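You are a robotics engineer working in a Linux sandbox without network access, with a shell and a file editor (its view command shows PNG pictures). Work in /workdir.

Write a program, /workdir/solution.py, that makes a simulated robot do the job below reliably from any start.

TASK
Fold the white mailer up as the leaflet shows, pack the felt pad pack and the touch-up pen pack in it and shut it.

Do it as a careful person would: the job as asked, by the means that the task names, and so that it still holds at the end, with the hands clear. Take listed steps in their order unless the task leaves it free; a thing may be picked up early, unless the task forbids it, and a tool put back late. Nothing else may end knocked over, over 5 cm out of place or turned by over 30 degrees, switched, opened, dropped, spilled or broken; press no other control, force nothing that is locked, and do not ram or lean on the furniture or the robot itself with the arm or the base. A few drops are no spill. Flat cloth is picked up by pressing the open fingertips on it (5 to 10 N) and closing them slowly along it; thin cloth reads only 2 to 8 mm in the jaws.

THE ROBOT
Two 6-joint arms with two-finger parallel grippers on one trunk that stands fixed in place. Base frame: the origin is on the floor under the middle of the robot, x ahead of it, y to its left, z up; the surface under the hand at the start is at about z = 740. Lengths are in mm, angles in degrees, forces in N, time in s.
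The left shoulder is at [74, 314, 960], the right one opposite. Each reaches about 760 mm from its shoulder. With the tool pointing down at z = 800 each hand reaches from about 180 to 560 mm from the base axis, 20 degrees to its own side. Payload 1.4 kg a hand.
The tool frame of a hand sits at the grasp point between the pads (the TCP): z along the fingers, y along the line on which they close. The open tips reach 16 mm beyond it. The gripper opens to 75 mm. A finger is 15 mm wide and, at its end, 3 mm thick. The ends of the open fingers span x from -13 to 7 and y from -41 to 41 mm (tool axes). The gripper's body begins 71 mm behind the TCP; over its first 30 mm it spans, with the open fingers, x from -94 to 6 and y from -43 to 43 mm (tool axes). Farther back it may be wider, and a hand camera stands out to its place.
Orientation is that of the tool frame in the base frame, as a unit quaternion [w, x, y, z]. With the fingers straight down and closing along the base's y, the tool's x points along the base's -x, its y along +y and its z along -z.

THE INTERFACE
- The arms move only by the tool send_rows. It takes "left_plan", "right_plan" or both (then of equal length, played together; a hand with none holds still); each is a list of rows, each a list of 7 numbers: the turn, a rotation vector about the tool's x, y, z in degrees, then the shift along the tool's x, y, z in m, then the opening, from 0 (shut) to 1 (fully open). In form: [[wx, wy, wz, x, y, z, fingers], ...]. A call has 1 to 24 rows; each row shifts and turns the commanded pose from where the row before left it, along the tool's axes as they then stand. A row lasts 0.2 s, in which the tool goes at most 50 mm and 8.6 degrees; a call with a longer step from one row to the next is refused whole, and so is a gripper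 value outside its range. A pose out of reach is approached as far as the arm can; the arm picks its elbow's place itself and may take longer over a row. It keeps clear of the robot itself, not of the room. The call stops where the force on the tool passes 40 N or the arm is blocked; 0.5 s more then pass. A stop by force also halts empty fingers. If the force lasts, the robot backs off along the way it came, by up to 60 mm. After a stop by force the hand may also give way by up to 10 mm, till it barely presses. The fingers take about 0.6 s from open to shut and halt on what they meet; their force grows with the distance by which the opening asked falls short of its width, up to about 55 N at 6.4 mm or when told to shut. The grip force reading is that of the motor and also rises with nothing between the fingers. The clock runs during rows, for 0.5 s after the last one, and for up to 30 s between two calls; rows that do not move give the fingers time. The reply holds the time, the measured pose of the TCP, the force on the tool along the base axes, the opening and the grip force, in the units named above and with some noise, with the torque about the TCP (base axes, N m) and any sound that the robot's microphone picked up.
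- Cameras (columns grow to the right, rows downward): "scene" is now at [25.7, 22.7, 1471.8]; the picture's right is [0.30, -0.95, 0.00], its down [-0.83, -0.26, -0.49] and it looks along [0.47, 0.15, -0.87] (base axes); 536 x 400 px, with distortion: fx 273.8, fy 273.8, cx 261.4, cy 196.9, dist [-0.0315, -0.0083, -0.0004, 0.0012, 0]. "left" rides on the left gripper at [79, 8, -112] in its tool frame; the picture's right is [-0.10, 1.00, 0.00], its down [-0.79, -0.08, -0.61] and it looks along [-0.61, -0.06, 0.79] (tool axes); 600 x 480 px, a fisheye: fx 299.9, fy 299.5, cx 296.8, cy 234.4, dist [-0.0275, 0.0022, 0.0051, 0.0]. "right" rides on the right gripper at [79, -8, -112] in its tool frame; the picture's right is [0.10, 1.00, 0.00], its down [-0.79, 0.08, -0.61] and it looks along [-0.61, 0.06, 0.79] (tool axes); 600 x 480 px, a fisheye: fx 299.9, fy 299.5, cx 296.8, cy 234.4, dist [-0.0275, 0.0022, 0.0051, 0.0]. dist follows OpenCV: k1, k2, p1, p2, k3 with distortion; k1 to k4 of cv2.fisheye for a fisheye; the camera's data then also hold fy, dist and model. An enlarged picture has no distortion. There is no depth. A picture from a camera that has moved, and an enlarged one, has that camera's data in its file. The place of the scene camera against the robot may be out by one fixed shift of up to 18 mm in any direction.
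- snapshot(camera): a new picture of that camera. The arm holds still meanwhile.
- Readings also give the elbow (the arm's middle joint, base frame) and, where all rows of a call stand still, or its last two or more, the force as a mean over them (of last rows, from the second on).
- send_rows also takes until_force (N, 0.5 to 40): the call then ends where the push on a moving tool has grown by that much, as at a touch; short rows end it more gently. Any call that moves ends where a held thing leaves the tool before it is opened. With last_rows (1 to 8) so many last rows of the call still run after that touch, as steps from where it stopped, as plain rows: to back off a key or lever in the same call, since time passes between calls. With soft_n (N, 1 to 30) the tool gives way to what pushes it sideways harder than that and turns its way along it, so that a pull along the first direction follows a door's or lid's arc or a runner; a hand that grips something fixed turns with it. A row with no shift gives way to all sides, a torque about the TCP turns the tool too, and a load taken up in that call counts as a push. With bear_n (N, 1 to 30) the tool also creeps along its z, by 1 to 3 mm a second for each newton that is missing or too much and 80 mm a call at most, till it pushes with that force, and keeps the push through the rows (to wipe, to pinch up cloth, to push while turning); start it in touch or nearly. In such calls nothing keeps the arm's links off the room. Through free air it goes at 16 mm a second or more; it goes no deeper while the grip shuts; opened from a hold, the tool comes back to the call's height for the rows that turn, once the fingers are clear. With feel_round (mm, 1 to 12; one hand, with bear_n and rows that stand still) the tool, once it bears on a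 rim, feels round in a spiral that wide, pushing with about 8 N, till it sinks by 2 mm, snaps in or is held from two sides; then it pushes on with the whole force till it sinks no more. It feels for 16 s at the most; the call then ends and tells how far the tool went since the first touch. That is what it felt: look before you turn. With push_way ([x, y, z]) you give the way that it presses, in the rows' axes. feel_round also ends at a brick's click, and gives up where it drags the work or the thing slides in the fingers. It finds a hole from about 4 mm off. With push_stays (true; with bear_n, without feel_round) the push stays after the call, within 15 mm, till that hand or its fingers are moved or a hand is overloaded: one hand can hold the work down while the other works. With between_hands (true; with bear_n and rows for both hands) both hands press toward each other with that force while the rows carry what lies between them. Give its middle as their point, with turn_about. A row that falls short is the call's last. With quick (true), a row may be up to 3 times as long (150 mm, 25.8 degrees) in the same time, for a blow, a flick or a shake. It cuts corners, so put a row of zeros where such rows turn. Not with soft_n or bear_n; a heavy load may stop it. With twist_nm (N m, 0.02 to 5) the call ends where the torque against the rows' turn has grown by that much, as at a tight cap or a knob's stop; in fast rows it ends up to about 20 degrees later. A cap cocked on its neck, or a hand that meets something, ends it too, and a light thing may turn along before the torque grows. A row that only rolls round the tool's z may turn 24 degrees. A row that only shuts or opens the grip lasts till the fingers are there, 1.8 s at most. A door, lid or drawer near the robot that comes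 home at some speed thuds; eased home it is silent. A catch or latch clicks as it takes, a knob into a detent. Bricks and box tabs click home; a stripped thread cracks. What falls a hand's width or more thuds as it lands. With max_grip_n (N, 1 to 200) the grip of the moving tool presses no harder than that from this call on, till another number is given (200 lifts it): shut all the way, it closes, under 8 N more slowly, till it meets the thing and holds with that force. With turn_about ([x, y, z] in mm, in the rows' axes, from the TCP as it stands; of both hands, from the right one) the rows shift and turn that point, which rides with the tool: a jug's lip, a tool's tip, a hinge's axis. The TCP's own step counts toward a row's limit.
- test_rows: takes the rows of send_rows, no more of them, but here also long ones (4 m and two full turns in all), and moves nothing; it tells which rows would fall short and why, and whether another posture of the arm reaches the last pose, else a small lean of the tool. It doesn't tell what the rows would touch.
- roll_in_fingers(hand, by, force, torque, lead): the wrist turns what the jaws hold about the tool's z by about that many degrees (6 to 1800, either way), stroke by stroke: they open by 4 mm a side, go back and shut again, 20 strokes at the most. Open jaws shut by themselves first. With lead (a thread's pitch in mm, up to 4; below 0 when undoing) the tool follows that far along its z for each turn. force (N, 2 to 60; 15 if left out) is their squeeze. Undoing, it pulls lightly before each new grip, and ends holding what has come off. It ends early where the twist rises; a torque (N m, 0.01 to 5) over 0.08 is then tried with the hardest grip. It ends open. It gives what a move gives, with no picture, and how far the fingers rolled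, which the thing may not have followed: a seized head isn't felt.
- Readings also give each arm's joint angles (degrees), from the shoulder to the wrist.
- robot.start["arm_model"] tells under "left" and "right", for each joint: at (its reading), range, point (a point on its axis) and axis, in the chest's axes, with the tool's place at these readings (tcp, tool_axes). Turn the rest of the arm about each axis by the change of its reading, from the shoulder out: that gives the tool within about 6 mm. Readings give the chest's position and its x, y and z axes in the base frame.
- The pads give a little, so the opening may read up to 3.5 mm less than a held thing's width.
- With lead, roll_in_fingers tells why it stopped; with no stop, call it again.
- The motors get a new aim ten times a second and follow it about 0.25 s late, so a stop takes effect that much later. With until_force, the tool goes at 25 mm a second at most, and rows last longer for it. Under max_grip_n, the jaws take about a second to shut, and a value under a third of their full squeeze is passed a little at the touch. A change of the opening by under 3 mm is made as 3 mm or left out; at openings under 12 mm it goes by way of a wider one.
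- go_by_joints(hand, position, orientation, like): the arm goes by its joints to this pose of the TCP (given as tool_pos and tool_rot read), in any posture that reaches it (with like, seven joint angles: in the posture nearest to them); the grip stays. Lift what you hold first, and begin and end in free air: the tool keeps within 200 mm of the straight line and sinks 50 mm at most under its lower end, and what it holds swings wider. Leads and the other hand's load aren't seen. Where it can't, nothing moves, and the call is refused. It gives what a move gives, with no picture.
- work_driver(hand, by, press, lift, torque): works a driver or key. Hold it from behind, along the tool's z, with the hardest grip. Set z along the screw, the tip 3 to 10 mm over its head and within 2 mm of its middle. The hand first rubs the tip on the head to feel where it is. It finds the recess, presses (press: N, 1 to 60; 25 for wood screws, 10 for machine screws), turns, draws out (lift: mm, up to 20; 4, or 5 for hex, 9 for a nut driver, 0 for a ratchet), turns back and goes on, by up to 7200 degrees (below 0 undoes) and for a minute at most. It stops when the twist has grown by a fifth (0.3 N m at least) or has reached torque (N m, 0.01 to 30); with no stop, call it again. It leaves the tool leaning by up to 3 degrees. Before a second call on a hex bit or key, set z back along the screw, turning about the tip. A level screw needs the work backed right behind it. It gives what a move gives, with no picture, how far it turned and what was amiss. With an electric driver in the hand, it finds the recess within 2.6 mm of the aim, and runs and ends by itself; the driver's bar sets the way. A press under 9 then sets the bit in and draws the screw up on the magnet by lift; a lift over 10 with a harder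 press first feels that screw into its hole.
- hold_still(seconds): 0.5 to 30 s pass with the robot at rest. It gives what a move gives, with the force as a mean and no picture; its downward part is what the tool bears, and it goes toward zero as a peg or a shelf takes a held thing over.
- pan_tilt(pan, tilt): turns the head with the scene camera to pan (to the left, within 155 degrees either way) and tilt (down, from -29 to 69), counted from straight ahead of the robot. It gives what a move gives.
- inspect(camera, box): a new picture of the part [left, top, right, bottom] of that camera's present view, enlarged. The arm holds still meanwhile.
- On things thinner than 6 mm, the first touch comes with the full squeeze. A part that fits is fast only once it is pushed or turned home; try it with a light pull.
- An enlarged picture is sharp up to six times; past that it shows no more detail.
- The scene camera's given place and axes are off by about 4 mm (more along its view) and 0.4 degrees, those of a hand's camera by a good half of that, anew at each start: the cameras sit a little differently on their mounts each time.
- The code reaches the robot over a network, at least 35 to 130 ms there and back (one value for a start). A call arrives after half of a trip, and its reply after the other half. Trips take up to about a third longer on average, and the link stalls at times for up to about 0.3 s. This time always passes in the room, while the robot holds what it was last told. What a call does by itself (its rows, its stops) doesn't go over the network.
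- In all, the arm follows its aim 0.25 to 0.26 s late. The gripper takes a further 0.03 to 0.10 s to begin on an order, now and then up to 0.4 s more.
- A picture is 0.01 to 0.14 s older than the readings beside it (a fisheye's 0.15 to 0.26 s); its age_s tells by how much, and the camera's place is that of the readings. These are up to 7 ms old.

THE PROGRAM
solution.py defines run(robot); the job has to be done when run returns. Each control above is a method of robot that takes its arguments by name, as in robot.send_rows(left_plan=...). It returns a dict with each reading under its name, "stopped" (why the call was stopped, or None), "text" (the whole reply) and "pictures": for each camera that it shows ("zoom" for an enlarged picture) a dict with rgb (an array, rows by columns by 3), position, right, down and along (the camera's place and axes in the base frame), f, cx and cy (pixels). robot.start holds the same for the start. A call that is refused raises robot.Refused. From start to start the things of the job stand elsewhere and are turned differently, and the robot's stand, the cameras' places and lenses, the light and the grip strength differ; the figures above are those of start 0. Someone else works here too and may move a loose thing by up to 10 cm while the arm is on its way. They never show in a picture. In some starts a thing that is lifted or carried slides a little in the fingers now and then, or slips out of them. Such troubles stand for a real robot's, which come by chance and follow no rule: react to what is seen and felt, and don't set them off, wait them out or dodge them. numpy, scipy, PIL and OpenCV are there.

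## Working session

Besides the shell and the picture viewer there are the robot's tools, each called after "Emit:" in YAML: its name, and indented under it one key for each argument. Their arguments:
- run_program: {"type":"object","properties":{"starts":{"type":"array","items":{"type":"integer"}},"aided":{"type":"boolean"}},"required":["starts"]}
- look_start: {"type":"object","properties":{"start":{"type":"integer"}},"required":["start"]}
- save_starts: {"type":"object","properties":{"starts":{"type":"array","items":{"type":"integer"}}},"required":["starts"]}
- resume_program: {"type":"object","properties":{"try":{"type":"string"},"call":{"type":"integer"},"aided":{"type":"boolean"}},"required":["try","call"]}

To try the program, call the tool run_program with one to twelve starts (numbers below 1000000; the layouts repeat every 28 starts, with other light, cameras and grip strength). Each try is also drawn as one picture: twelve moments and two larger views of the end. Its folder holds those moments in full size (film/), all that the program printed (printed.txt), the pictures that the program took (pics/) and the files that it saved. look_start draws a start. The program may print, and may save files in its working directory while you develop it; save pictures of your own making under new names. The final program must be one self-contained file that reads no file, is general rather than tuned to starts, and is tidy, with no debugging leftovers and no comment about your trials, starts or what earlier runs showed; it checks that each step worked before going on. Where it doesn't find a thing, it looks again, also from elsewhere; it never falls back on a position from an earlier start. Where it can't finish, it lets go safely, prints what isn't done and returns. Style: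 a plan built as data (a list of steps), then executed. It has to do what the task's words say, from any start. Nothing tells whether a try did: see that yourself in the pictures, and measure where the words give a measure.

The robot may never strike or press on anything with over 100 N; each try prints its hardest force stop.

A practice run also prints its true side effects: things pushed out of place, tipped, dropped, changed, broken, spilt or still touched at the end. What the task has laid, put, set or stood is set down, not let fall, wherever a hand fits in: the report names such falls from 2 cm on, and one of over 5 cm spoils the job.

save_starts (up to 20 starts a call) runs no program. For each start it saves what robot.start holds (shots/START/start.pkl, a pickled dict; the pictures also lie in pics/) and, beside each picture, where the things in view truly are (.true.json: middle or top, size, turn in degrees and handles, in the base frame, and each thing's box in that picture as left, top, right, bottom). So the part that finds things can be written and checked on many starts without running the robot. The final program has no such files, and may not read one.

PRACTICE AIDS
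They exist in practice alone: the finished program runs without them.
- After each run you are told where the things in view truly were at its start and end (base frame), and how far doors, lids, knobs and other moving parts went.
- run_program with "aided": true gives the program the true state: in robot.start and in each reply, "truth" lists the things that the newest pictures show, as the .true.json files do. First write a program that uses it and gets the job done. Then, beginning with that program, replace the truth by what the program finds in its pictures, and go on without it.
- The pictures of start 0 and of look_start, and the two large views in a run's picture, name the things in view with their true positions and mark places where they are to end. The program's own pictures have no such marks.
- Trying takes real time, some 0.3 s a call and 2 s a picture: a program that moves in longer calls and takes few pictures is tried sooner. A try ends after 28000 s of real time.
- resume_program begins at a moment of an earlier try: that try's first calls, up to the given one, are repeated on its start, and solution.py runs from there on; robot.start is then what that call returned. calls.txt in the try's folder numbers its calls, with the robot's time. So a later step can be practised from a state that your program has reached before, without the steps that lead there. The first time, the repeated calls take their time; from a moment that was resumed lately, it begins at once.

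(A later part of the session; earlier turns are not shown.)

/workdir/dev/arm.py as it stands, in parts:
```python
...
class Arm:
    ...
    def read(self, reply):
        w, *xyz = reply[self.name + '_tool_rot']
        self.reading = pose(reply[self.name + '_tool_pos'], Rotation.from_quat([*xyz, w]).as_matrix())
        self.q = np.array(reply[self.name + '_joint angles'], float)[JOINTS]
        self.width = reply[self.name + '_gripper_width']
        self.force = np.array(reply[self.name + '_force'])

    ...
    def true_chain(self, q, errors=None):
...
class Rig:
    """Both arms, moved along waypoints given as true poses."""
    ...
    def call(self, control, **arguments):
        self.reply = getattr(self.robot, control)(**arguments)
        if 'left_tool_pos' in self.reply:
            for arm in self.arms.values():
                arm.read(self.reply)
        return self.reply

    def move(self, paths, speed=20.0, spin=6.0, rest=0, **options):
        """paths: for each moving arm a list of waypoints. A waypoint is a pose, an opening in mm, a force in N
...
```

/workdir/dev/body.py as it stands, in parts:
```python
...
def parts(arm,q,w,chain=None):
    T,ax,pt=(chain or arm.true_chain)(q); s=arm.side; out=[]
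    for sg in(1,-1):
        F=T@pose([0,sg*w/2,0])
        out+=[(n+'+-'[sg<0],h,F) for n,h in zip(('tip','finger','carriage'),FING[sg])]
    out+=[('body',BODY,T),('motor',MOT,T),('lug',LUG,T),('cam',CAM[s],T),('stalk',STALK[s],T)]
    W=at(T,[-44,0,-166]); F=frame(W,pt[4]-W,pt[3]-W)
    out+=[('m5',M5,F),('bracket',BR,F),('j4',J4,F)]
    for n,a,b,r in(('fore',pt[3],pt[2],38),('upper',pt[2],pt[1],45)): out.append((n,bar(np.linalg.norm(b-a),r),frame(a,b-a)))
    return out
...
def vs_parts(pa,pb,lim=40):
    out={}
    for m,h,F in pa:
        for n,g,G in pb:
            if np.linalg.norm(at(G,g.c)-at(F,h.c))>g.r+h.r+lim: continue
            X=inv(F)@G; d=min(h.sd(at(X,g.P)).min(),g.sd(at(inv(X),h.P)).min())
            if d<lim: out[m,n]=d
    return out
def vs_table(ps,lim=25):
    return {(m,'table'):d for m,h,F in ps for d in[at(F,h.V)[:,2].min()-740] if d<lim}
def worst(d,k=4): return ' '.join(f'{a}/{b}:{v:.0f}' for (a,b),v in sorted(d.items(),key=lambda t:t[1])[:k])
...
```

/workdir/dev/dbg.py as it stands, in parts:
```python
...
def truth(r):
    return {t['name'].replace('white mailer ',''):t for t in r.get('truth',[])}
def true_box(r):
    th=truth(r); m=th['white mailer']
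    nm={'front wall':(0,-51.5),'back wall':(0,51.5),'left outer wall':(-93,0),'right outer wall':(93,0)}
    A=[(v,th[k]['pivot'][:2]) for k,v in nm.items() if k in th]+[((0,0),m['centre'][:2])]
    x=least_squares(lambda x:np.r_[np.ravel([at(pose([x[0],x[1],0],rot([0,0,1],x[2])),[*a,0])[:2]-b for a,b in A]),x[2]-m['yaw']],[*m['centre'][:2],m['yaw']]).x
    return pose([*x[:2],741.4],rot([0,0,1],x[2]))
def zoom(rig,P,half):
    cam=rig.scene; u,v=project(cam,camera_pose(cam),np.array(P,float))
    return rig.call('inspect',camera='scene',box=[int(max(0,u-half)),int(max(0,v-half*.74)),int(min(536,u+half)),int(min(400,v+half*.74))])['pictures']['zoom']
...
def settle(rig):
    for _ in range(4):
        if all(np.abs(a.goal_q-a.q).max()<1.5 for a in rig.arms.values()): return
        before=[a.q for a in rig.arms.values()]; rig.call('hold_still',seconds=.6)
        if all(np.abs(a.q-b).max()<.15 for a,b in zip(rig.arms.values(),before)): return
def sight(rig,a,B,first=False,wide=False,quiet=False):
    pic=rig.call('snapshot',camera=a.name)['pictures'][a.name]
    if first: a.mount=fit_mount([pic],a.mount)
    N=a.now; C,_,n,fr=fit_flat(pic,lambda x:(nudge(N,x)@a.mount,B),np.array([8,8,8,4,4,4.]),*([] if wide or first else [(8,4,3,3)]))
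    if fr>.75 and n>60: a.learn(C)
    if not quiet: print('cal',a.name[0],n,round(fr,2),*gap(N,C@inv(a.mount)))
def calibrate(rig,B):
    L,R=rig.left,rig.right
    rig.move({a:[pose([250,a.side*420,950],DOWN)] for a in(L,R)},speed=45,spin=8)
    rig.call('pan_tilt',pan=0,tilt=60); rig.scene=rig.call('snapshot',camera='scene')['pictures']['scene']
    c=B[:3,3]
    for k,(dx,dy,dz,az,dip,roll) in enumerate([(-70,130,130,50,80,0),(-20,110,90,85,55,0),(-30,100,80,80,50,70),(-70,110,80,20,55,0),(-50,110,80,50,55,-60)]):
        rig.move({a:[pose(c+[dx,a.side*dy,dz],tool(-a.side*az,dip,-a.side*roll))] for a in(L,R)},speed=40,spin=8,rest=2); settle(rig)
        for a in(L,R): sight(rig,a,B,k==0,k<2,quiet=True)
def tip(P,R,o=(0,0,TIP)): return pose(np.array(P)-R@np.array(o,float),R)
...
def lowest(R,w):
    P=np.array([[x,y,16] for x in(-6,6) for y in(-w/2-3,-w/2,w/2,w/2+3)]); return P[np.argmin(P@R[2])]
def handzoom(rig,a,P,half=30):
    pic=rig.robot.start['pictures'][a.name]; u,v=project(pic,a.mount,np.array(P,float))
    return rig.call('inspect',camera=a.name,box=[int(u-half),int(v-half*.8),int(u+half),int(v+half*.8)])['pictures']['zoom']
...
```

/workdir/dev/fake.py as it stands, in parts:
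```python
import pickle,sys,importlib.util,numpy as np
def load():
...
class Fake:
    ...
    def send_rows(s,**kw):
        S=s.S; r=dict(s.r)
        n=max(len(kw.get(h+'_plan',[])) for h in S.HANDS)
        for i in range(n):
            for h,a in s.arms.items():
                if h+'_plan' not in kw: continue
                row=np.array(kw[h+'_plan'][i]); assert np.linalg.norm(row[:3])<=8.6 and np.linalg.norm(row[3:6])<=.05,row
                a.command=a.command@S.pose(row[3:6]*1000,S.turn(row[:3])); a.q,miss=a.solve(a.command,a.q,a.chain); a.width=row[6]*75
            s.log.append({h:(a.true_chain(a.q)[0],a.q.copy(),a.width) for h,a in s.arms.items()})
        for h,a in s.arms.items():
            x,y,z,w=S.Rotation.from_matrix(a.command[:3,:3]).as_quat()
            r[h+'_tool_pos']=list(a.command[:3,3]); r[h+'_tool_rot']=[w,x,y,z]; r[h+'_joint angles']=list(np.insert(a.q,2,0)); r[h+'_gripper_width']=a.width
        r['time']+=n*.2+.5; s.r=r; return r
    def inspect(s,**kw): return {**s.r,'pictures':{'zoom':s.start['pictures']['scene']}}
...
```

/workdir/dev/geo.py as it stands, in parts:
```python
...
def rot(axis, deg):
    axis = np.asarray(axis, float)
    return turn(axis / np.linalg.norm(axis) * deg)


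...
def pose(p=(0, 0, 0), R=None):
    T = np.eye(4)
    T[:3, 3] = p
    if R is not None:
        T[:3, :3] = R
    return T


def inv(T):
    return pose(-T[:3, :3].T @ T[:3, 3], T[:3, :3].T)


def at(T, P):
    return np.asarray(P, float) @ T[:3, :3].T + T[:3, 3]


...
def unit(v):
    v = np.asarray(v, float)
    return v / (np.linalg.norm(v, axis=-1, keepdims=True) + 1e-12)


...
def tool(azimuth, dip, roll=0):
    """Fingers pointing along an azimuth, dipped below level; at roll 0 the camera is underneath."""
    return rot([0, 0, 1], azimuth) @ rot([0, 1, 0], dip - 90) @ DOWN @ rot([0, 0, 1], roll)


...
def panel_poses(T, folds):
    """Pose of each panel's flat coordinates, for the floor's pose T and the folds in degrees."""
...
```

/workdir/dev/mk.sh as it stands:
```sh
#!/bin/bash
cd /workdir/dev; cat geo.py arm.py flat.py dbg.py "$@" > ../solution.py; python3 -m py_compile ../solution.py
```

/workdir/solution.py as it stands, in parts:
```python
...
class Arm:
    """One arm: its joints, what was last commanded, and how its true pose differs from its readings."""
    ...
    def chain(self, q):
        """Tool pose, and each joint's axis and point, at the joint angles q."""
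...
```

View /tmp/m.png

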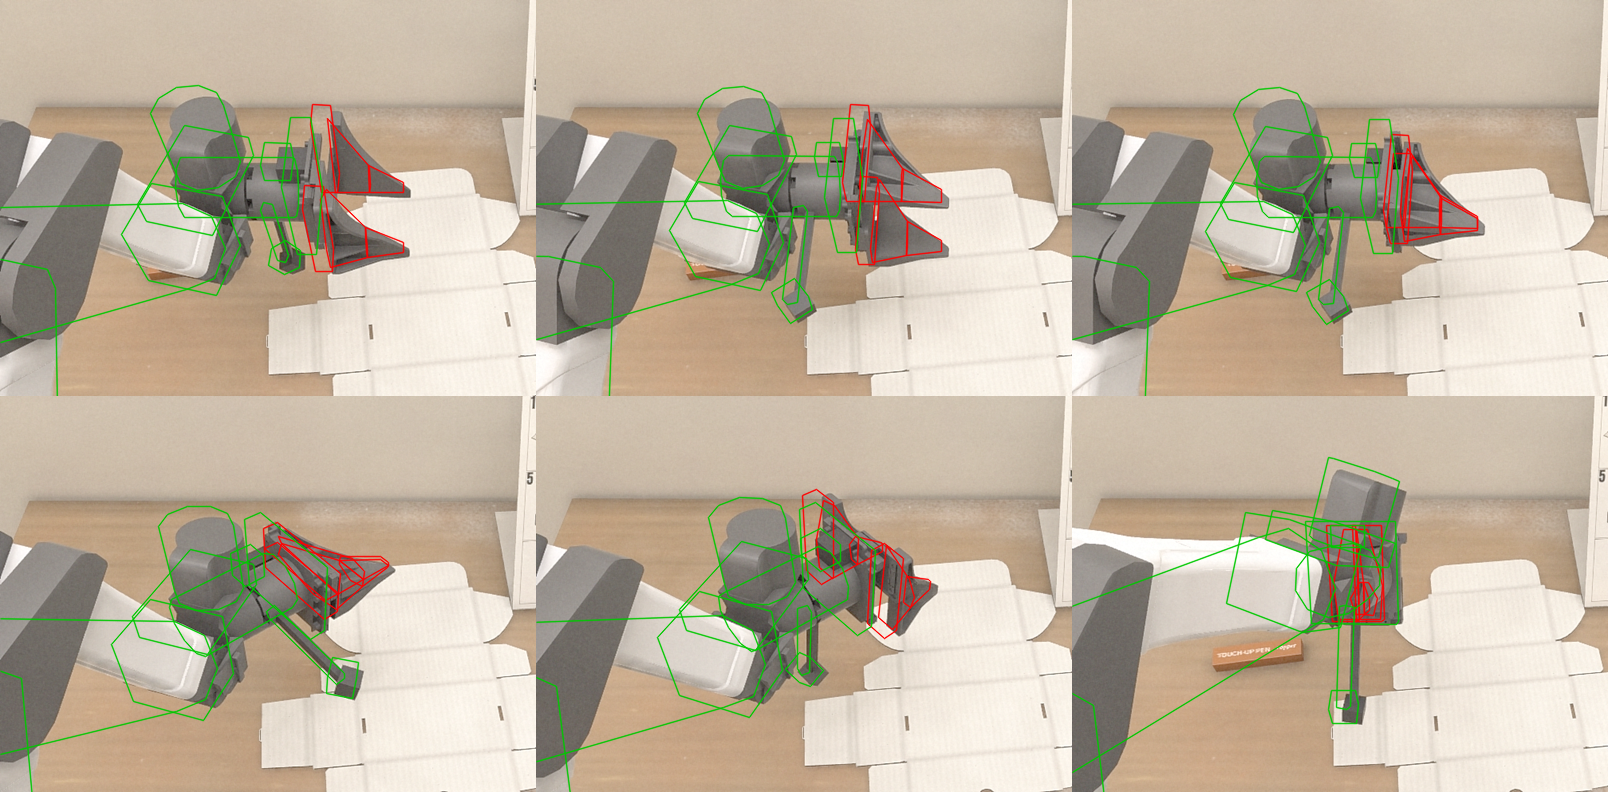

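```bash
cd /workdir/dev; python3 - <<'E'
s=open('body.py').read()
s=s.replace("""    for n,a,b,r in(('fore',pt[3],pt[2],38),""","""    d=pt[3]-pt[2]; d-=ax[2]*(d@ax[2]); up=unit(np.cross(ax[2],d)); up*=np.sign(up@(pt[2]-pt[1])); e=pt[3]-d+up*60
    for n,a,b,r in(('fore',pt[3],e,36),""")
open('body.py','w').write(s)
s=open('fake.py').read()
s=s.replace("""            s.log.append({h:(a.true_chain(a.q)[0],a.q.copy(),a.width) for h,a in s.arms.items()})
""","""            ps={h:body.parts(a,a.q if a.name+'_plan' not in kw or True else a.q,a.width) for h,a in s.arms.items()}
            for k,v in {**body.vs_parts(ps['left'],ps['right'],15),**{(h[0]+'.'+m,t):v for h in ps for (m,t),v in body.vs_table(ps[h],8).items() if m[:3]!='tip'}}.items(): near[k]=min(v,near.get(k,99))
""").replace("        n=max(len","        near={}; n=max(len").replace("        r['time']+=","        if near: print('  near t=%.0f'%r['time'],body.worst(near))\n        r['time']+=").replace("import pickle,","import body,pickle,")
open('fake.py','w').write(s)
E
cat > f2.py <<'E'
def fine(r):
    th=truth(r); return ' '.join(f"{''.join(w[0] for w in k.split())}={t['now']:.0f}" for k,t in sorted(th.items()) if 'now' in t and abs(t['now'])>.6)
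def run(robot):
    rig=Rig(robot); L,R=rig.left,rig.right; B=true_box(robot.start)
    calibrate(rig,B)
    Rb=B[:3,:3]; yaw=np.degrees(np.arctan2(Rb[1,1],Rb[0,1])); K='left outer wall'
    def look(tag):
        zoom(rig,at(B,[-80,0,20]),75); print(tag,fine(rig.reply),truth(rig.reply)['white mailer']['centre'])
    def ang(): return truth(rig.reply).get(K,{'now':0})['now']
    RR=tool(yaw+90,48,0); oR=(6,0,16)
    def RE(a): return rot(Rb[:,0],4)@tool(yaw-90,70+a/3,0)
    o=lowest(RE(0),75)
    def arc(a,r,off=0,Y=0):
        a=np.radians(a); return at(B,[-93-r*np.cos(a)-off*np.sin(a),Y,r*np.sin(a)-off*np.cos(a)])
    rig.move({R:[pose(at(B,[150,0,120]),RR)],L:[(tip(arc(0,95,-90,-58),RE(0),o),75),tip(arc(0,95,-10,-58),RE(0),o)]},rest=2); settle(rig); sight(rig,L,B)
    rig.move({R:[(tip(at(B,[60,0,30]),RR,oR),0),tip(at(B,[60,0,1.5]),RR,oR),[0,0,-24]]},rest=2)
    F=Rb@[0,4,0]
    rig.move({L:[tip(arc(0,95,1.4,-54),RE(0),o),[0,0,-2.5]]},speed=4,rest=1)
    rig.move({L:[tip(arc(0,95,1.4,-49),RE(0),o),list(F+[0,0,-2.5])]},speed=2,rest=2); look(f'{at(inv(B)@L.now,o)} {L.force}')
    def V(a): return (tip(arc(a,95,1.4,-49),RE(a),o),list(Rb@rot([0,1,0],a)@[0,4,min(1.5,a/6)]))
    for aa in ((2,5,10),(15,20),(25,30),(35,40),(45,50)):
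        rig.move({L:[V(a) for a in aa]},speed=4,rest=2); print('   ',at(inv(B)@L.now,o),L.force,fine(rig.reply))
    rig.move({L:[V(a) for a in (45,40,35)]},speed=4,rest=2); print('back',fine(rig.reply))
    rig.move({L:[[0,0,0],pose(-Rb[:,1]*12)@L.goal]},speed=4,rest=2); look('off')
    a0=ang()
    if a0<8: return
    def RL(lean): return rot(Rb[:,1],-lean)@tool(yaw,90,0)
    o=np.array([0,0,16.])
    def P(a,r=105): return tip(arc(a,r,2.5),RL(np.interp(a,[40,130],[52,35])),o)
    rig.move({L:[pose([0,0,60])@L.goal,(tip(arc(0,150,-110),RL(52),o),0),tip(arc(0,150,-8),RL(52),o),P(6)]},rest=2); look('under')
    now=6
    for top in (50,70,90,110,130,150):
        r=105 if top<80 else 48
        if top==90: rig.move({L:[P(now,130),P(0,130)][:0]+[P(70),P(75),P(75,48)]},speed=7); now=75
        rig.move({L:[P(a,r) for a in np.arange(now,top,8)]+[(P(top,r),list(Rb@rot([0,1,0],top)@[0,0,2]))]},speed=7,rest=2)
        look(f'top {top} {L.force}'); s=''
        if top==110:
            rig.call('hold_still',seconds=20); print('  held',fine(rig.reply),L.force)
        now=top
        for k in range(7):
            now-=10
            if now<10: break
            rig.move({L:[(P(now,r),[0,0,0])]},speed=7,rest=1); s+=' | '+fine(rig.reply)
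            if ang()>now+10: break
        rig.call('hold_still',seconds=10); print(s,' later',fine(rig.reply))
    rig.move({L:[pose([0,60,80])@L.goal],R:[[0,0,0],pose([0,-60,80])@R.goal]})
E
./mk.sh f2.py; python3 fake.py 6 | tail -25
```

```text
  near t=77 r.finger-/table:3 r.finger+/table:4
  near t=82 r.finger-/table:3 r.finger+/table:4
  near t=83 r.finger-/table:3 r.finger+/table:4
  near t=84 r.finger-/table:3 r.finger+/table:4
  near t=85 r.finger-/table:3 r.finger+/table:4
  near t=86 r.finger-/table:3 r.finger+/table:4
  near t=87 r.finger-/table:3 r.finger+/table:4
  near t=88 r.finger-/table:3 r.finger+/table:4
  near t=89 r.finger-/table:3 r.finger+/table:4
  near t=94 r.finger-/table:3 r.finger+/table:4
  near t=95 r.finger-/table:3 r.finger+/table:4
  near t=96 r.finger-/table:3 r.finger+/table:4
  near t=97 r.finger-/table:3 r.finger+/table:4
  near t=99 r.finger-/table:3 r.finger+/table:4
  near t=100 r.finger-/table:3 r.finger+/table:4
  near t=101 r.finger-/table:3 r.finger+/table:4
  near t=102 r.finger-/table:3 r.finger+/table:4
  near t=106 r.finger-/table:3 r.finger+/table:4
  near t=107 r.finger-/table:3 r.finger+/table:4
  near t=109 r.finger-/table:3 r.finger+/table:4
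  near t=110 r.finger-/table:3 r.finger+/table:4
  near t=111 r.finger-/table:3 r.finger+/table:4
  near t=112 r.finger-/table:3 r.finger+/table:4
  near t=113 r.finger-/table:3 r.finger+/table:4
dry ok 116.59999999999984
```

```bash
cd /workdir/dev; cat > fake.py <<'E'
import body,pickle,sys,importlib.util,numpy as np
def load():
    sp=importlib.util.spec_from_file_location('sol','/workdir/solution.py'); S=importlib.util.module_from_spec(sp); sp.loader.exec_module(S); return S
class Fake:
    class Refused(Exception): pass
    def __init__(s,S,n):
        import json
        s.S=S; s.start=pickle.load(open(f'/workdir/shots/{n}/start.pkl','rb'))
        s.start['truth']=json.load(open(f'/workdir/shots/{n}/pics/000_scene.true.json'))['things']
        s.arms={h:S.Arm(h,s.start) for h in S.HANDS}; s.r=dict(s.start); s.r['stopped']=None
        play=S.Rig.play
        def checked(rig,plans,**kw):
            near={}; n=max(map(len,plans.values())); r=dict(s.r)
            for i in range(n):
                ps={a.name:body.parts(a,*(plans[a][i][:2] if a in plans else (a.goal_q,a.grip))) for a in rig.arms.values()}
                for k,v in {**body.vs_parts(ps['left'],ps['right'],15),**{(h[0]+'.'+m,t):v for h in ps for (m,t),v in body.vs_table(ps[h],8).items() if m[:3]!='tip'}}.items(): near[k]=min(v,near.get(k,99))
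            if near: print('  near line %d:'%line(),body.worst(near))
            for a,p in plans.items():
                q=p[-1][0]; T=a.chain(q)[0]; x,y,z,w=S.Rotation.from_matrix(T[:3,:3]).as_quat(); h=a.name
                r[h+'_tool_pos']=list(T[:3,3]); r[h+'_tool_rot']=[w,x,y,z]; r[h+'_joint angles']=list(np.insert(q,2,0)); r[h+'_gripper_width']=p[-1][1]
            r['time']+=n*.2+.5; s.r=r
            return play(rig,plans,**kw)
        S.Rig.play=checked
    def send_rows(s,**kw):
        for h in s.S.HANDS:
            for row in np.array(kw.get(h+'_plan',[])): assert np.linalg.norm(row[:3])<=8.6 and np.linalg.norm(row[3:6])<=.05,row
        return s.r
    def inspect(s,**kw): return {**s.r,'pictures':{'zoom':s.start['pictures']['scene']}}
    def __getattr__(s,k): return lambda **kw: s.r
def line():
    import inspect
    return [f.lineno for f in inspect.stack() if f.function=='run'][0]
if __name__=='__main__':
    S=load(); F=Fake(S,int(sys.argv[1]))
    def cal(rig,B):
        rig.scene=F.start['pictures']['scene']; rig.move({a:[S.pose(B[:3,3]+[-50,a.side*110,80],S.tool(-a.side*50,55,0))] for a in rig.arms.values()})
    S.calibrate=cal; S.show=lambda *a,**k:None; S.angles=lambda r:''
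    if len(sys.argv)<3: S.print=lambda *a,**k:None
    for t in F.start['truth']:
        if 'now' in t: t['now']=30
    S.run(F); print('dry ok',F.r['time'])
E
python3 fake.py 6 | tail -25
```

```text
dry ok 115.09999999999984
```

Emit:
run_program:
  starts: [6]
  aided: true

```text
start 6: the program ran to its end; ended at 46 s after 32 calls; force stops 0; side effects: ck box is still touched; picture: runs/026_start6/film.png
truly, at the start (base frame, mm): white mailer middle [450.0, -18.0, 741.0], turned -83.0 degrees; felt pad pack middle [523.0, -311.0, 748.0], turned -80.0 degrees; white mailer inside top [454.0, -18.0, 743.0], turned -83.0 degrees; touch-up pen pack middle [541.0, 303.0, 748.0], turned -81.0 degrees; white mailer right front ear middle [385.0, -139.0, 741.0], turned to -0.0 degrees (shut 90.0, open 0.0); white mailer front wall middle [370.0, -28.0, 741.0], turned to 0.0 degrees (shut 90.0, open 0.0); white mailer right outer wall middle [464.0, -140.0, 741.0], turned to -0.0 degrees (shut 90.0, open 0.0); white mailer right wall top middle [468.0, -172.0, 741.0], turned to -0.0 degrees (shut 90.0, open 0.0); white mailer right inner wall middle [472.0, -203.0, 741.0], turned to -0.0 degrees (shut 90.0, open 0.0); white mailer left front ear middle [359.0, 84.0, 741.0], turned to -0.0 degrees (shut 90.0, open 0.0); white mailer right back ear middle [542.0, -121.0, 741.0], turned to 0.0 degrees (shut 90.0, open 0.0); white mailer back wall middle [530.0, -9.0, 741.0], turned to -0.0 degrees (shut 90.0, open 0.0); white mailer left outer wall middle [436.0, 103.0, 741.0], turned to -0.0 degrees (shut 90.0, open 0.0); white mailer left wall top middle [432.0, 135.0, 741.0], turned to -0.0 degrees (shut 90.0, open 0.0); white mailer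 left back ear middle [516.0, 102.0, 741.0], turned to 0.0 degrees (shut 90.0, open 0.0); white mailer right lid wing middle [621.0, -102.0, 741.0], turned to 0.0 degrees (shut 90.0, open 0.0)
truly, at the end (base frame, mm): white mailer middle [452.0, -18.0, 741.0], turned -84.0 degrees; felt pad pack middle [523.0, -311.0, 748.0], turned -80.0 degrees; white mailer inside top [456.0, -18.0, 743.0], turned -84.0 degrees; touch-up pen pack middle [541.0, 303.0, 748.0], turned -81.0 degrees; white mailer right outer wall middle [464.0, -140.0, 741.0], turned to 0.0 degrees (shut 90.0, open 0.0); white mailer left inner wall middle [433.0, 167.0, 742.0], turned to -0.0 degrees (shut 90.0, open 0.0); white mailer left wall top middle [436.0, 136.0, 742.0], turned to -0.0 degrees (shut 90.0, open 0.0); white mailer right wall top middle [467.0, -172.0, 741.0], turned to -0.0 degrees (shut 90.0, open 0.0); white mailer right front ear middle [384.0, -138.0, 742.0], turned to 0.0 degrees (shut 90.0, open 0.0); white mailer left outer wall middle [439.0, 104.0, 742.0], turned to 0.1 degrees (shut 90.0, open 0.0); white mailer right back ear middle [542.0, -122.0, 742.0], turned to 0.0 degrees (shut 90.0, open 0.0); white mailer front wall middle [372.0, -26.0, 742.0], turned to 0.0 degrees (shut 90.0, open 0.0); white mailer left front ear middle [362.0, 86.0, 742.0], turned to -0.0 degrees (shut 90.0, open 0.0); white mailer back wall middle [532.0, -10.0, 741.0], turned to 0.0 degrees (shut 90.0, open 0.0); white mailer right inner wall middle [470.0, -204.0, 741.0], turned to -0.0 degrees (shut 90.0, open 0.0); white mailer left back ear middle [519.0, 101.0, 742.0], turned to -0.0 degrees (shut 90.0, open 0.0)
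truly, parts that move: white mailer right front ear turns from 90 (shut) to 0 (open) degrees: -0 at the start, -0 to -0 on the way, 0 at the end; white mailer front wall turns from 90 (shut) to 0 (open) degrees: 0 at the start, 0 to 0 on the way, 0 at the end; white mailer right outer wall turns from 90 (shut) to 0 (open) degrees: -0 at the start, -0 to -0 on the way, 0 at the end; white mailer right wall top turns from 90 (shut) to 0 (open) degrees: -0 at the start, -0 to -0 on the way, -0 at the end; white mailer right inner wall turns from 90 (shut) to 0 (open) degrees: -0 at the start, -0 to -0 on the way, -0 at the end; white mailer left front ear turns from 90 (shut) to 0 (open) degrees: -0 at the start, -0 to -0 on the way, -0 at the end; white mailer right back ear turns from 90 (shut) to 0 (open) degrees: 0 at the start, 0 to 0 on the way, 0 at the end; white mailer back wall turns from 90 (shut) to 0 (open) degrees: -0 at the start, -0 to -0 on the way, 0 at the end
cal l 326 0.96 [-2.   0.5 -0.3] [0.2 0.2 0.2]
[-188.3  -44.3   -2.2] [-1.2 -0.1  3.5]  [451.0, -18.0, 741.0]
    [-182.   -28.7   16.1] [-0.7  0.3 -0.6] 
    [-177.1  -29.3   32.3] [ 0.   0.4 -0.2] 
    [-170.   -29.8   48.3] [-0.5  1.8  0.9] 
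    [-160.7  -30.6   60.8] [-1.1  0.3  0.3] 
    [-147.6  -30.3   72.6] [-1.8  0.7  0. ] 
back 
off  [452.0, -18.0, 741.0]
```

```bash
cd /workdir; cat runs/026_start6/printed.txt
```

```text
cal l 326 0.96 [-2.   0.5 -0.3] [0.2 0.2 0.2]
[-188.3  -44.3   -2.2] [-1.2 -0.1  3.5]  [451.0, -18.0, 741.0]
    [-182.   -28.7   16.1] [-0.7  0.3 -0.6] 
    [-177.1  -29.3   32.3] [ 0.   0.4 -0.2] 
    [-170.   -29.8   48.3] [-0.5  1.8  0.9] 
    [-160.7  -30.6   60.8] [-1.1  0.3  0.3] 
    [-147.6  -30.3   72.6] [-1.8  0.7  0. ] 
back 
off  [452.0, -18.0, 741.0]
```

```bash
cd /workdir/dev; cat >> dbg.py <<'E'
def fine(r):
    th=truth(r); return ' '.join(f"{''.join(w[0] for w in k.split())}={t['now']:.0f}" for k,t in sorted(th.items()) if 'now' in t and abs(t['now'])>.6)
E
cat > f3.py <<'E'
def run(robot):
    rig=Rig(robot); L,R=rig.left,rig.right; B=true_box(robot.start)
    calibrate(rig,B)
    Rb=B[:3,:3]; yaw=np.degrees(np.arctan2(Rb[1,1],Rb[0,1])); K='left outer wall'
    def look(tag):
        zoom(rig,at(B,[-130,0,20]),60); print(tag,fine(rig.reply),truth(rig.reply).get('white mailer',{}).get('centre'))
    def ang(): return truth(rig.reply).get(K,{'now':0})['now']
    RR=tool(yaw+90,48,0); oR=(6,0,16)
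    def arc(a,r,off=0,Y=0):
        a=np.radians(a); return at(B,[-93-r*np.cos(a)-off*np.sin(a),Y,r*np.sin(a)-off*np.cos(a)])
    RE=rot(Rb[:,0],3)@tool(yaw-90,65,0); o=lowest(RE,75); r=108
    rig.move({R:[pose(at(B,[100,0,120]),RR)],L:[(tip(arc(0,r,-90,-58),RE,o),75),tip(arc(0,r,-10,-58),RE,o)]},rest=2); settle(rig); sight(rig,L,B)
    rig.move({R:[(tip(at(B,[-65,0,30]),RR,oR),0),tip(at(B,[-65,0,1.5]),RR,oR),[0,0,-24]]},rest=2)
    for dip,lean,down,push in ((65,3,2.5,6),(65,3,2.5,4),(65,3,6,6),(65,0,2.5,6),(75,3,2.5,6),(55,3,2.5,6),(65,3,1,5),(65,3,2.5,8),(65,3,2.5,6)):
        RE=rot(Rb[:,0],lean)@tool(yaw-90,dip,0); o=lowest(rot(Rb[:,0],3)@RE,75); F=Rb@[0,push,0]
        rig.move({L:[tip(arc(0,r,-10,-56),RE,o)]},speed=8)
        rig.move({L:[tip(arc(0,r,1.4,-53),RE,o),[0,0,-2]]},speed=4,rest=1)
        rig.move({L:[tip(arc(0,r,1.4,-47),RE,o),list(F+[0,0,-2]),list(F+[0,0,-down])]},speed=2,rest=2); s=f'{dip,lean,down,push} {at(inv(B)@L.now,o)} {L.force}'
        handzoom(rig,L,o,22); look('')
        def V(a): return (tip(arc(a,r,1.4,-47),RE,o),list(Rb@rot([0,1,0],a)@[0,push,min(1,a/8)]))
        rig.move({L:[V(a) for a in (2,5,10,16)]},speed=5,rest=2); s+=f' up {at(inv(B)@L.now,o)} {L.force} {fine(rig.reply)}'
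        rig.call('hold_still',seconds=4); s+=f' later {fine(rig.reply)}'
        handzoom(rig,L,o,22); zoom(rig,at(B,[-130,0,20]),60)
        if (dip,lean,down,push)==(65,3,2.5,6) and ang()>8 and hasattr(rig,'once'): break
        rig.once=1
        rig.move({L:[V(a) for a in (10,5)]+[[0,0,0],tip(arc(5,r,1.4,-58),RE,o)]},speed=5,rest=2); print(s,' off',fine(rig.reply))
        B=true_box(rig.reply) if 'white mailer' in truth(rig.reply) else B
    rig.move({L:[V(a) for a in (22,28,34,40,45)]},speed=5,rest=2); look('45')
    rig.move({L:[V(a) for a in (40,35,30)]},speed=4,rest=2); print('back',fine(rig.reply))
    rig.move({L:[[0,0,0],pose(-Rb[:,1]*12)@L.goal]},speed=4,rest=2); look('off')
    rig.move({L:[pose([0,60,80])@L.goal],R:[[0,0,0],pose([0,-60,80])@R.goal]})
E
./mk.sh f3.py; python3 fake.py 6 | tail
```

```text
dry ok 108.10000000000004
```

Emit:
run_program:
  starts: [6]
  aided: true

```text
start 6: the program ran to its end; ended at 177 s after 117 calls; force stops 0; side effects: none; picture: runs/027_start6/film.png
truly, at the start (base frame, mm): white mailer middle [450.0, -18.0, 741.0], turned -83.0 degrees; felt pad pack middle [523.0, -311.0, 748.0], turned -80.0 degrees; white mailer inside top [454.0, -18.0, 743.0], turned -83.0 degrees; touch-up pen pack middle [541.0, 303.0, 748.0], turned -81.0 degrees; white mailer right front ear middle [385.0, -139.0, 741.0], turned to -0.0 degrees (shut 90.0, open 0.0); white mailer front wall middle [370.0, -28.0, 741.0], turned to 0.0 degrees (shut 90.0, open 0.0); white mailer right outer wall middle [464.0, -140.0, 741.0], turned to -0.0 degrees (shut 90.0, open 0.0); white mailer right wall top middle [468.0, -172.0, 741.0], turned to -0.0 degrees (shut 90.0, open 0.0); white mailer right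 inner wall middle [472.0, -203.0, 741.0], turned to -0.0 degrees (shut 90.0, open 0.0); white mailer left front ear middle [359.0, 84.0, 741.0], turned to -0.0 degrees (shut 90.0, open 0.0); white mailer right back ear middle [542.0, -121.0, 741.0], turned to 0.0 degrees (shut 90.0, open 0.0); white mailer back wall middle [530.0, -9.0, 741.0], turned to -0.0 degrees (shut 90.0, open 0.0); white mailer left outer wall middle [436.0, 103.0, 741.0], turned to -0.0 degrees (shut 90.0, open 0.0); white mailer left wall top middle [432.0, 135.0, 741.0], turned to -0.0 degrees (shut 90.0, open 0.0); white mailer left back ear middle [516.0, 102.0, 741.0], turned to 0.0 degrees (shut 90.0, open 0.0); white mailer right lid wing middle [621.0, -102.0, 741.0], turned to 0.0 degrees (shut 90.0, open 0.0)
truly, at the end (base frame, mm): white mailer middle [449.0, -18.0, 741.0], turned -87.0 degrees; felt pad pack middle [523.0, -311.0, 748.0], turned -80.0 degrees; white mailer inside top [453.0, -17.0, 743.0], turned -87.0 degrees; touch-up pen pack middle [541.0, 303.0, 748.0], turned -81.0 degrees; white mailer front wall middle [369.0, -22.0, 742.0], turned to 0.0 degrees (shut 90.0, open 0.0); white mailer back wall middle [530.0, -13.0, 741.0], turned to -0.0 degrees (shut 90.0, open 0.0); white mailer right outer wall middle [456.0, -140.0, 742.0], turned to 0.0 degrees (shut 90.0, open 0.0); white mailer left outer wall middle [442.0, 105.0, 742.0], turned to 0.0 degrees (shut 90.0, open 0.0); white mailer right front ear middle [377.0, -135.0, 742.0], turned to -0.0 degrees (shut 90.0, open 0.0); white mailer left inner wall middle [438.0, 168.0, 742.0], turned to -0.0 degrees (shut 90.0, open 0.0); white mailer right back ear middle [535.0, -125.0, 742.0], turned to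 0.0 degrees (shut 90.0, open 0.0); white mailer left front ear middle [364.0, 90.0, 742.0], turned to 0.0 degrees (shut 90.0, open 0.0); white mailer left back ear middle [522.0, 99.0, 742.0], turned to 0.0 degrees (shut 90.0, open 0.0); white mailer right wall top middle [458.0, -172.0, 742.0], turned to -0.0 degrees (shut 90.0, open 0.0); white mailer left wall top middle [440.0, 137.0, 742.0], turned to -0.0 degrees (shut 90.0, open 0.0); white mailer lid middle [608.0, -8.0, 742.0], turned to 0.0 degrees (shut 90.0, open 0.0)
truly, parts that move: white mailer right front ear turns from 90 (shut) to 0 (open) degrees: -0 at the start, -0 to -0 on the way, -0 at the end; white mailer front wall turns from 90 (shut) to 0 (open) degrees: 0 at the start, 0 to 0 on the way, 0 at the end; white mailer right outer wall turns from 90 (shut) to 0 (open) degrees: -0 at the start, -0 to -0 on the way, 0 at the end; white mailer right wall top turns from 90 (shut) to 0 (open) degrees: -0 at the start, -0 to -0 on the way, -0 at the end; white mailer right inner wall turns from 90 (shut) to 0 (open) degrees: -0 at the start, -0 to -0 on the way, -0 at the end; white mailer left front ear turns from 90 (shut) to 0 (open) degrees: -0 at the start, -0 to -0 on the way, 0 at the end; white mailer right back ear turns from 90 (shut) to 0 (open) degrees: 0 at the start, 0 to 0 on the way, 0 at the end; white mailer back wall turns from 90 (shut) to 0 (open) degrees: -0 at the start, -0 to -0 on the way, -0 at the end
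cal l 347 0.94 [-1.9  0.5 -0.2] [-0.   0.2  0.2]
  [450.0, -18.0, 741.0]
(65, 3, 2.5, 6) [-202.8  -45.3   -1.4] [-3.7  0.3  0.3] up [-198.2  -44.7   28.4] [-5.2  0.9 -1.4] liw=4 low=11 lwt=5 later   off 
  [450.0, -18.0, 741.0]
(65, 3, 2.5, 4) [-201.7  -47.1   -2.1] [-3.4 -0.7  0.6] up [-192.7  -27.4   29.7] [0.1 0.7 0.2] liw=1 lwt=1 later liw=1 lwt=1  off liw=1 lwt=1
  [449.0, -19.0, 741.0]
(65, 3, 6, 6) [-202.2  -45.3   -2.2] [-1.3  0.7  5. ] up [-192.4  -16.    31.1] [-0.7  0.1 -0.5] low=1 later low=1  off low=1
  [449.0, -19.0, 741.0]
(65, 0, 2.5, 6) [-199.3  -32.5    0.2] [-4.   0.4  3.9] up [-192.9  -16.4   29.4] [ 1.   0.6 -0.6]  later   off 
  [449.0, -19.0, 741.0]
(75, 3, 2.5, 6) [-200.8  -45.8   -1.1] [-7.   0.7  0.4] up [-191.6  -16.7   29.9] [ 1.5 -0.4 -0.9]  later   off 
  [449.0, -18.0, 741.0]
(55, 3, 2.5, 6) [-201.9  -45.7   -1.8] [-7.5  0.6  0.4] up [-193.7  -16.5   30.5] [ 0.6 -0.1 -1.1]  later   off 
  [449.0, -18.0, 741.0]
(65, 3, 1, 5) [-200.6  -46.    -1.7] [-3.9 -1.  -0.1] up [-192.   -21.3   29.6] [ 0.7  0.2 -1.4] liw=1 lwt=1 later liw=1 lwt=1  off liw=1 lwt=1
  [449.0, -18.0, 741.0]
(65, 3, 2.5, 8) [-203.6  -42.    -1.6] [-7.5 -0.7  0.3] up [-192.6   -6.5   32.2] [ 0.2 -0.3 -0.7]  later   off 
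  [449.0, -18.0, 741.0]
(65, 3, 2.5, 6) [-201.9  -47.    -2. ] [-6.1  0.   1. ] up [-193.1  -15.2   30.6] [ 1.2 -0.1 -0.4]  later   off 
45  [449.0, -18.0, 741.0]
back 
off  [449.0, -18.0, 741.0]
```

```bash
cd /workdir
cd dev; cat > f4.py <<'E'
def run(robot):
    rig=Rig(robot); L,R=rig.left,rig.right; B=true_box(robot.start)
    calibrate(rig,B)
    Rb=B[:3,:3]; yaw=np.degrees(np.arctan2(Rb[1,1],Rb[0,1])); K='left outer wall'
    def look(tag):
        zoom(rig,at(B,[-110,0,20]),60); print(tag,fine(rig.reply),truth(rig.reply).get('white mailer',{}).get('centre'))
    def ang(): return truth(rig.reply).get(K,{'now':0})['now']
    RR=tool(yaw+90,48,0); oR=(6,0,16)
    def RL(lean): return rot(Rb[:,1],-lean)@tool(yaw,90,0)
    o=np.array([0,37.5,16.]); Y=-25
    def flap(a,m,r,off):
        return at(panel_poses(B,{'outerL':a,'topL':m/2,'innerL':m/2})['innerL'],[-158-r,Y,-off])
    rig.move({R:[pose(at(B,[150,0,120]),RR)],L:[(tip(at(B,[-222,Y,90]),RL(3),o),75),tip(at(B,[-222,Y,10]),RL(3),o)]},rest=2); settle(rig); sight(rig,L,B)
    rig.move({R:[(tip(at(B,[70,Y,30]),RR,oR),0),tip(at(B,[70,Y,1.5]),RR,oR),[0,0,-24]]},rest=2)
    F=Rb@[7,0,0]
    rig.move({L:[tip(at(B,[-219,Y,-1.4]),RL(3),o),[0,0,-2]]},speed=4,rest=1)
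    rig.move({L:[tip(at(B,[-213,Y,-1.4]),RL(3),o),list(F+[0,0,-2])]},speed=2,rest=2); look(f'{at(inv(B)@L.now,o)} {L.force}')
    def V(m): return (tip(flap(m/8,m,55,1.4+m/10),RL(3),o),list(Rb@[np.interp(m,[0,20,45],[7,6,3]),0,.5]))
    for mm in ((3,8,14),(20,26),(33,40)):
        rig.move({L:[V(m) for m in mm]},speed=4,rest=2); print('   ',at(inv(B)@L.now,o),L.force,fine(rig.reply))
    handzoom(rig,L,o,40); look('')
    def W(a,m,r=42): return (tip(flap(a,m,r,1.5),RL(3),o),list(Rb@rot([0,1,0],a)@[2.5,0,0]))
    for aa in ((W(8,55,46),W(10,70)),(W(20,75),W(30,75)),(W(40,75),W(50,75),W(60,75)),(W(70,75),W(80,75),W(90,75))):
        rig.move({L:list(aa)},speed=6,rest=2); look(f'   {at(inv(B)@L.now,o)} {L.force}')
    for a,m in ((84,66),(77,56),(70,45),(62,33),(55,20),(45,10)):
        rig.move({L:[(W(a,m)[0],[0,0,0])]},speed=6,rest=1); print(' back',a,m,fine(rig.reply))
    rig.call('hold_still',seconds=10); look('later')
    if ang()<20: return
    def arc(a,r,off=0):
        a=np.radians(a); return at(B,[-93-r*np.cos(a)-off*np.sin(a),0,r*np.sin(a)-off*np.cos(a)])
    o=np.array([0,0,16.]); now=ang()-15
    def P(a): return tip(arc(a,48,2.5),RL(np.interp(a,[40,130],[55,35])),o)
    rig.move({L:[pose([0,60,0])@L.goal,(pose(Rb@[-40,0,0])@P(now),0),P(now)]})
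    for top in (90,110,130,150):
        rig.move({L:[P(a) for a in np.arange(now,top,8)]+[(P(top),list(Rb@rot([0,1,0],top)@[0,0,2]))]},speed=7,rest=2)
        look(f'top {top} {L.force}'); s=''
        if top==110:
            rig.call('hold_still',seconds=20); print('  held',fine(rig.reply),L.force)
        now=top
        for k in range(7):
            now-=10
            rig.move({L:[(P(now),[0,0,0])]},speed=7,rest=1); s+=f' {ang():.0f}'
            if ang()>now+12: break
        rig.call('hold_still',seconds=10); print(s,' later',fine(rig.reply))
    rig.move({L:[pose([0,60,80])@L.goal],R:[[0,0,0],pose([0,-60,80])@R.goal]})
E
./mk.sh f4.py; python3 fake.py 6 | tail
```

```text
  near line 523: finger-/finger-:4 tip-/carriage-:5 finger-/carriage-:5 finger-/finger+:6
  near line 525: finger-/finger-:7 finger-/finger+:7 tip-/carriage-:9 finger-/carriage-:9
  near line 525: finger-/finger+:11 finger-/finger-:12
dry ok 96.1999999999999
```

```bash
cd /workdir/dev; sed -i 's/\[70,Y,30\]/[84,Y,30]/; s/\[70,Y,1.5\]/[84,Y,1.5]/' f4.py; ./mk.sh f4.py; python3 fake.py 6 | tail
```

```text
  near line 523: finger-/finger+:10 finger-/finger-:11 carriage-/finger+:12 carriage-/finger-:13
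  near line 525: finger-/finger-:11 finger-/finger+:11
dry ok 95.99999999999991
```

Emit:
run_program:
  starts: [6]
  aided: true

```text
start 6: the program ran to its end; ended at 71 s after 46 calls; force stops 0; side effects: ck box is still touched; picture: runs/028_start6/film.png
truly, at the start (base frame, mm): white mailer middle [450.0, -18.0, 741.0], turned -83.0 degrees; felt pad pack middle [523.0, -311.0, 748.0], turned -80.0 degrees; white mailer inside top [454.0, -18.0, 743.0], turned -83.0 degrees; touch-up pen pack middle [541.0, 303.0, 748.0], turned -81.0 degrees; white mailer right front ear middle [385.0, -139.0, 741.0], turned to -0.0 degrees (shut 90.0, open 0.0); white mailer front wall middle [370.0, -28.0, 741.0], turned to 0.0 degrees (shut 90.0, open 0.0); white mailer right outer wall middle [464.0, -140.0, 741.0], turned to -0.0 degrees (shut 90.0, open 0.0); white mailer right wall top middle [468.0, -172.0, 741.0], turned to -0.0 degrees (shut 90.0, open 0.0); white mailer right inner wall middle [472.0, -203.0, 741.0], turned to -0.0 degrees (shut 90.0, open 0.0); white mailer left front ear middle [359.0, 84.0, 741.0], turned to -0.0 degrees (shut 90.0, open 0.0); white mailer right back ear middle [542.0, -121.0, 741.0], turned to 0.0 degrees (shut 90.0, open 0.0); white mailer back wall middle [530.0, -9.0, 741.0], turned to -0.0 degrees (shut 90.0, open 0.0); white mailer left outer wall middle [436.0, 103.0, 741.0], turned to -0.0 degrees (shut 90.0, open 0.0); white mailer left wall top middle [432.0, 135.0, 741.0], turned to -0.0 degrees (shut 90.0, open 0.0); white mailer left back ear middle [516.0, 102.0, 741.0], turned to 0.0 degrees (shut 90.0, open 0.0); white mailer right lid wing middle [621.0, -102.0, 741.0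], turned to 0.0 degrees (shut 90.0, open 0.0)
truly, at the end (base frame, mm): white mailer middle [450.0, -18.0, 742.0], turned -83.0 degrees; felt pad pack middle [523.0, -311.0, 748.0], turned -80.0 degrees; white mailer inside top [454.0, -18.0, 743.0], turned -83.0 degrees; touch-up pen pack middle [541.0, 303.0, 748.0], turned -81.0 degrees; white mailer right outer wall middle [464.0, -140.0, 741.0], turned to 0.0 degrees (shut 90.0, open 0.0); white mailer right front ear middle [385.0, -139.0, 742.0], turned to 0.0 degrees (shut 90.0, open 0.0); white mailer right wall top middle [468.0, -172.0, 742.0], turned to -0.0 degrees (shut 90.0, open 0.0); white mailer right inner wall middle [472.0, -203.0, 742.0], turned to -0.0 degrees (shut 90.0, open 0.0); white mailer left inner wall middle [429.0, 163.0, 758.0], turned to 0.9 degrees (shut 90.0, open 0.0); white mailer left outer wall middle [436.0, 103.0, 742.0], turned to -0.0 degrees (shut 90.0, open 0.0); white mailer left wall top middle [433.0, 135.0, 743.0], turned to 27.2 degrees (shut 90.0, open 0.0); white mailer front wall middle [371.0, -28.0, 742.0], turned to 0.0 degrees (shut 90.0, open 0.0); white mailer right back ear middle [542.0, -121.0, 742.0], turned to 0.0 degrees (shut 90.0, open 0.0); white mailer left front ear middle [359.0, 84.0, 742.0], turned to -0.0 degrees (shut 90.0, open 0.0); white mailer left back ear middle [516.0, 102.0, 742.0], turned to -0.0 degrees (shut 90.0, open 0.0); white mailer back wall middle [530.0, -9.0, 742.0], turned to -0.0 degrees (shut 90.0, open 0.0)
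truly, parts that move: white mailer right front ear turns from 90 (shut) to 0 (open) degrees: -0 at the start, -0 to -0 on the way, 0 at the end; white mailer front wall turns from 90 (shut) to 0 (open) degrees: 0 at the start, 0 to 0 on the way, 0 at the end; white mailer right outer wall turns from 90 (shut) to 0 (open) degrees: -0 at the start, -0 to -0 on the way, 0 at the end; white mailer right wall top turns from 90 (shut) to 0 (open) degrees: -0 at the start, -0 to -0 on the way, -0 at the end; white mailer right inner wall turns from 90 (shut) to 0 (open) degrees: -0 at the start, -0 to -0 on the way, -0 at the end; white mailer left front ear turns from 90 (shut) to 0 (open) degrees: -0 at the start, -0 to -0 on the way, -0 at the end; white mailer right back ear turns from 90 (shut) to 0 (open) degrees: 0 at the start, 0 to 0 on the way, 0 at the end; white mailer back wall turns from 90 (shut) to 0 (open) degrees: -0 at the start, -0 to -0 on the way, -0 at the end
cal l 306 0.95 [-2.3  1.6 -0.2] [-0.3  0.5  0.2]
[-208.9  -25.7   -1.7] [-2.4  6.6  0.6]  [450.0, -18.0, 742.0]
    [-208.2  -25.8   15.3] [-1.4  5.2  0.3] liw=4 low=4 lwt=4
    [-205.2  -25.8   27.9] [ 1.   4.3 -0.1] liw=8 low=6 lwt=8
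    [-199.9  -25.6   42.5] [-0.2  3.6  0. ] liw=11 low=11 lwt=12
 liw=11 low=11 lwt=12 [450.0, -19.0, 741.0]
   [-167.   -25.7   58.4] [-1.8  4.4  2.3] liw=15 lwt=59 [450.0, -19.0, 741.0]
   [-128.8  -22.3   74.6] [-1.8  1.8  0.2] liw=1 lwt=27 [450.0, -19.0, 742.0]
   [-88.2 -23.9  85.7] [-2.5  1.1 -0.3] liw=1 lwt=27 [450.0, -18.0, 742.0]
   [-48.5 -25.1  73.7] [-1.8  0.7  0.8] liw=1 lwt=27 [450.0, -18.0, 742.0]
 back 84 66 liw=1 lwt=27
 back 77 56 liw=1 lwt=27
 back 70 45 liw=1 lwt=27
 back 62 33 liw=1 lwt=27
 back 55 20 liw=1 lwt=27
 back 45 10 liw=1 lwt=27
later liw=1 lwt=27 [450.0, -18.0, 742.0]
```

```bash
cd /workdir/dev; python3 - <<'E'
s=open('f4.py').read()
s=s[:s.index("    handzoom(rig,L,o,40)")]+'''    def W(m,f=2.5,r=36): 
        a=np.radians(m); return (tip(at(B,[-153-r*np.cos(a)-2*np.sin(a),Y,2+r*np.sin(a)-2*np.cos(a)]),RL(np.interp(m,[45,60,150],[3,30,20])),o),list(Rb@[f*np.sin(a),0,f*np.cos(a)]))
    rig.move({L:[(tip(at(B,[-190,Y,36]),RL(10),o),list(Rb@[3,0,-1])),(tip(at(B,[-178,Y,32]),RL(25),o)),W(55)]},speed=4,rest=2); look(f'   {at(inv(B)@L.now,o)} {L.force}')
    now=55
    def tot(): th=truth(rig.reply); return sum(th.get(k,{'now':0})['now'] for k in ('left outer wall','left wall top','left inner wall'))
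    for top in (60,80,100,120,140,160):
        rig.move({L:[W(a) for a in np.arange(now,top,8)]+[W(top)]},speed=6,rest=2)
        look(f'top {top} {L.force}'); s=''
        if top==100:
            rig.call('hold_still',seconds=20); print('  held',fine(rig.reply),L.force)
        now=top
        for k in range(9):
            if now<30: break
            now-=12
            rig.move({L:[W(now,0)]},speed=7,rest=1); s+=' | '+fine(rig.reply)
            if tot()>now+12: break
        rig.call('hold_still',seconds=10); print(s,' later',fine(rig.reply))
    rig.move({L:[pose([0,60,80])@L.goal],R:[[0,0,0],pose([0,-60,80])@R.goal]})
'''
open('f5.py','w').write(s)
E
./mk.sh f5.py; python3 fake.py 6 | tail
```

```text
dry ok 86.79999999999995
```

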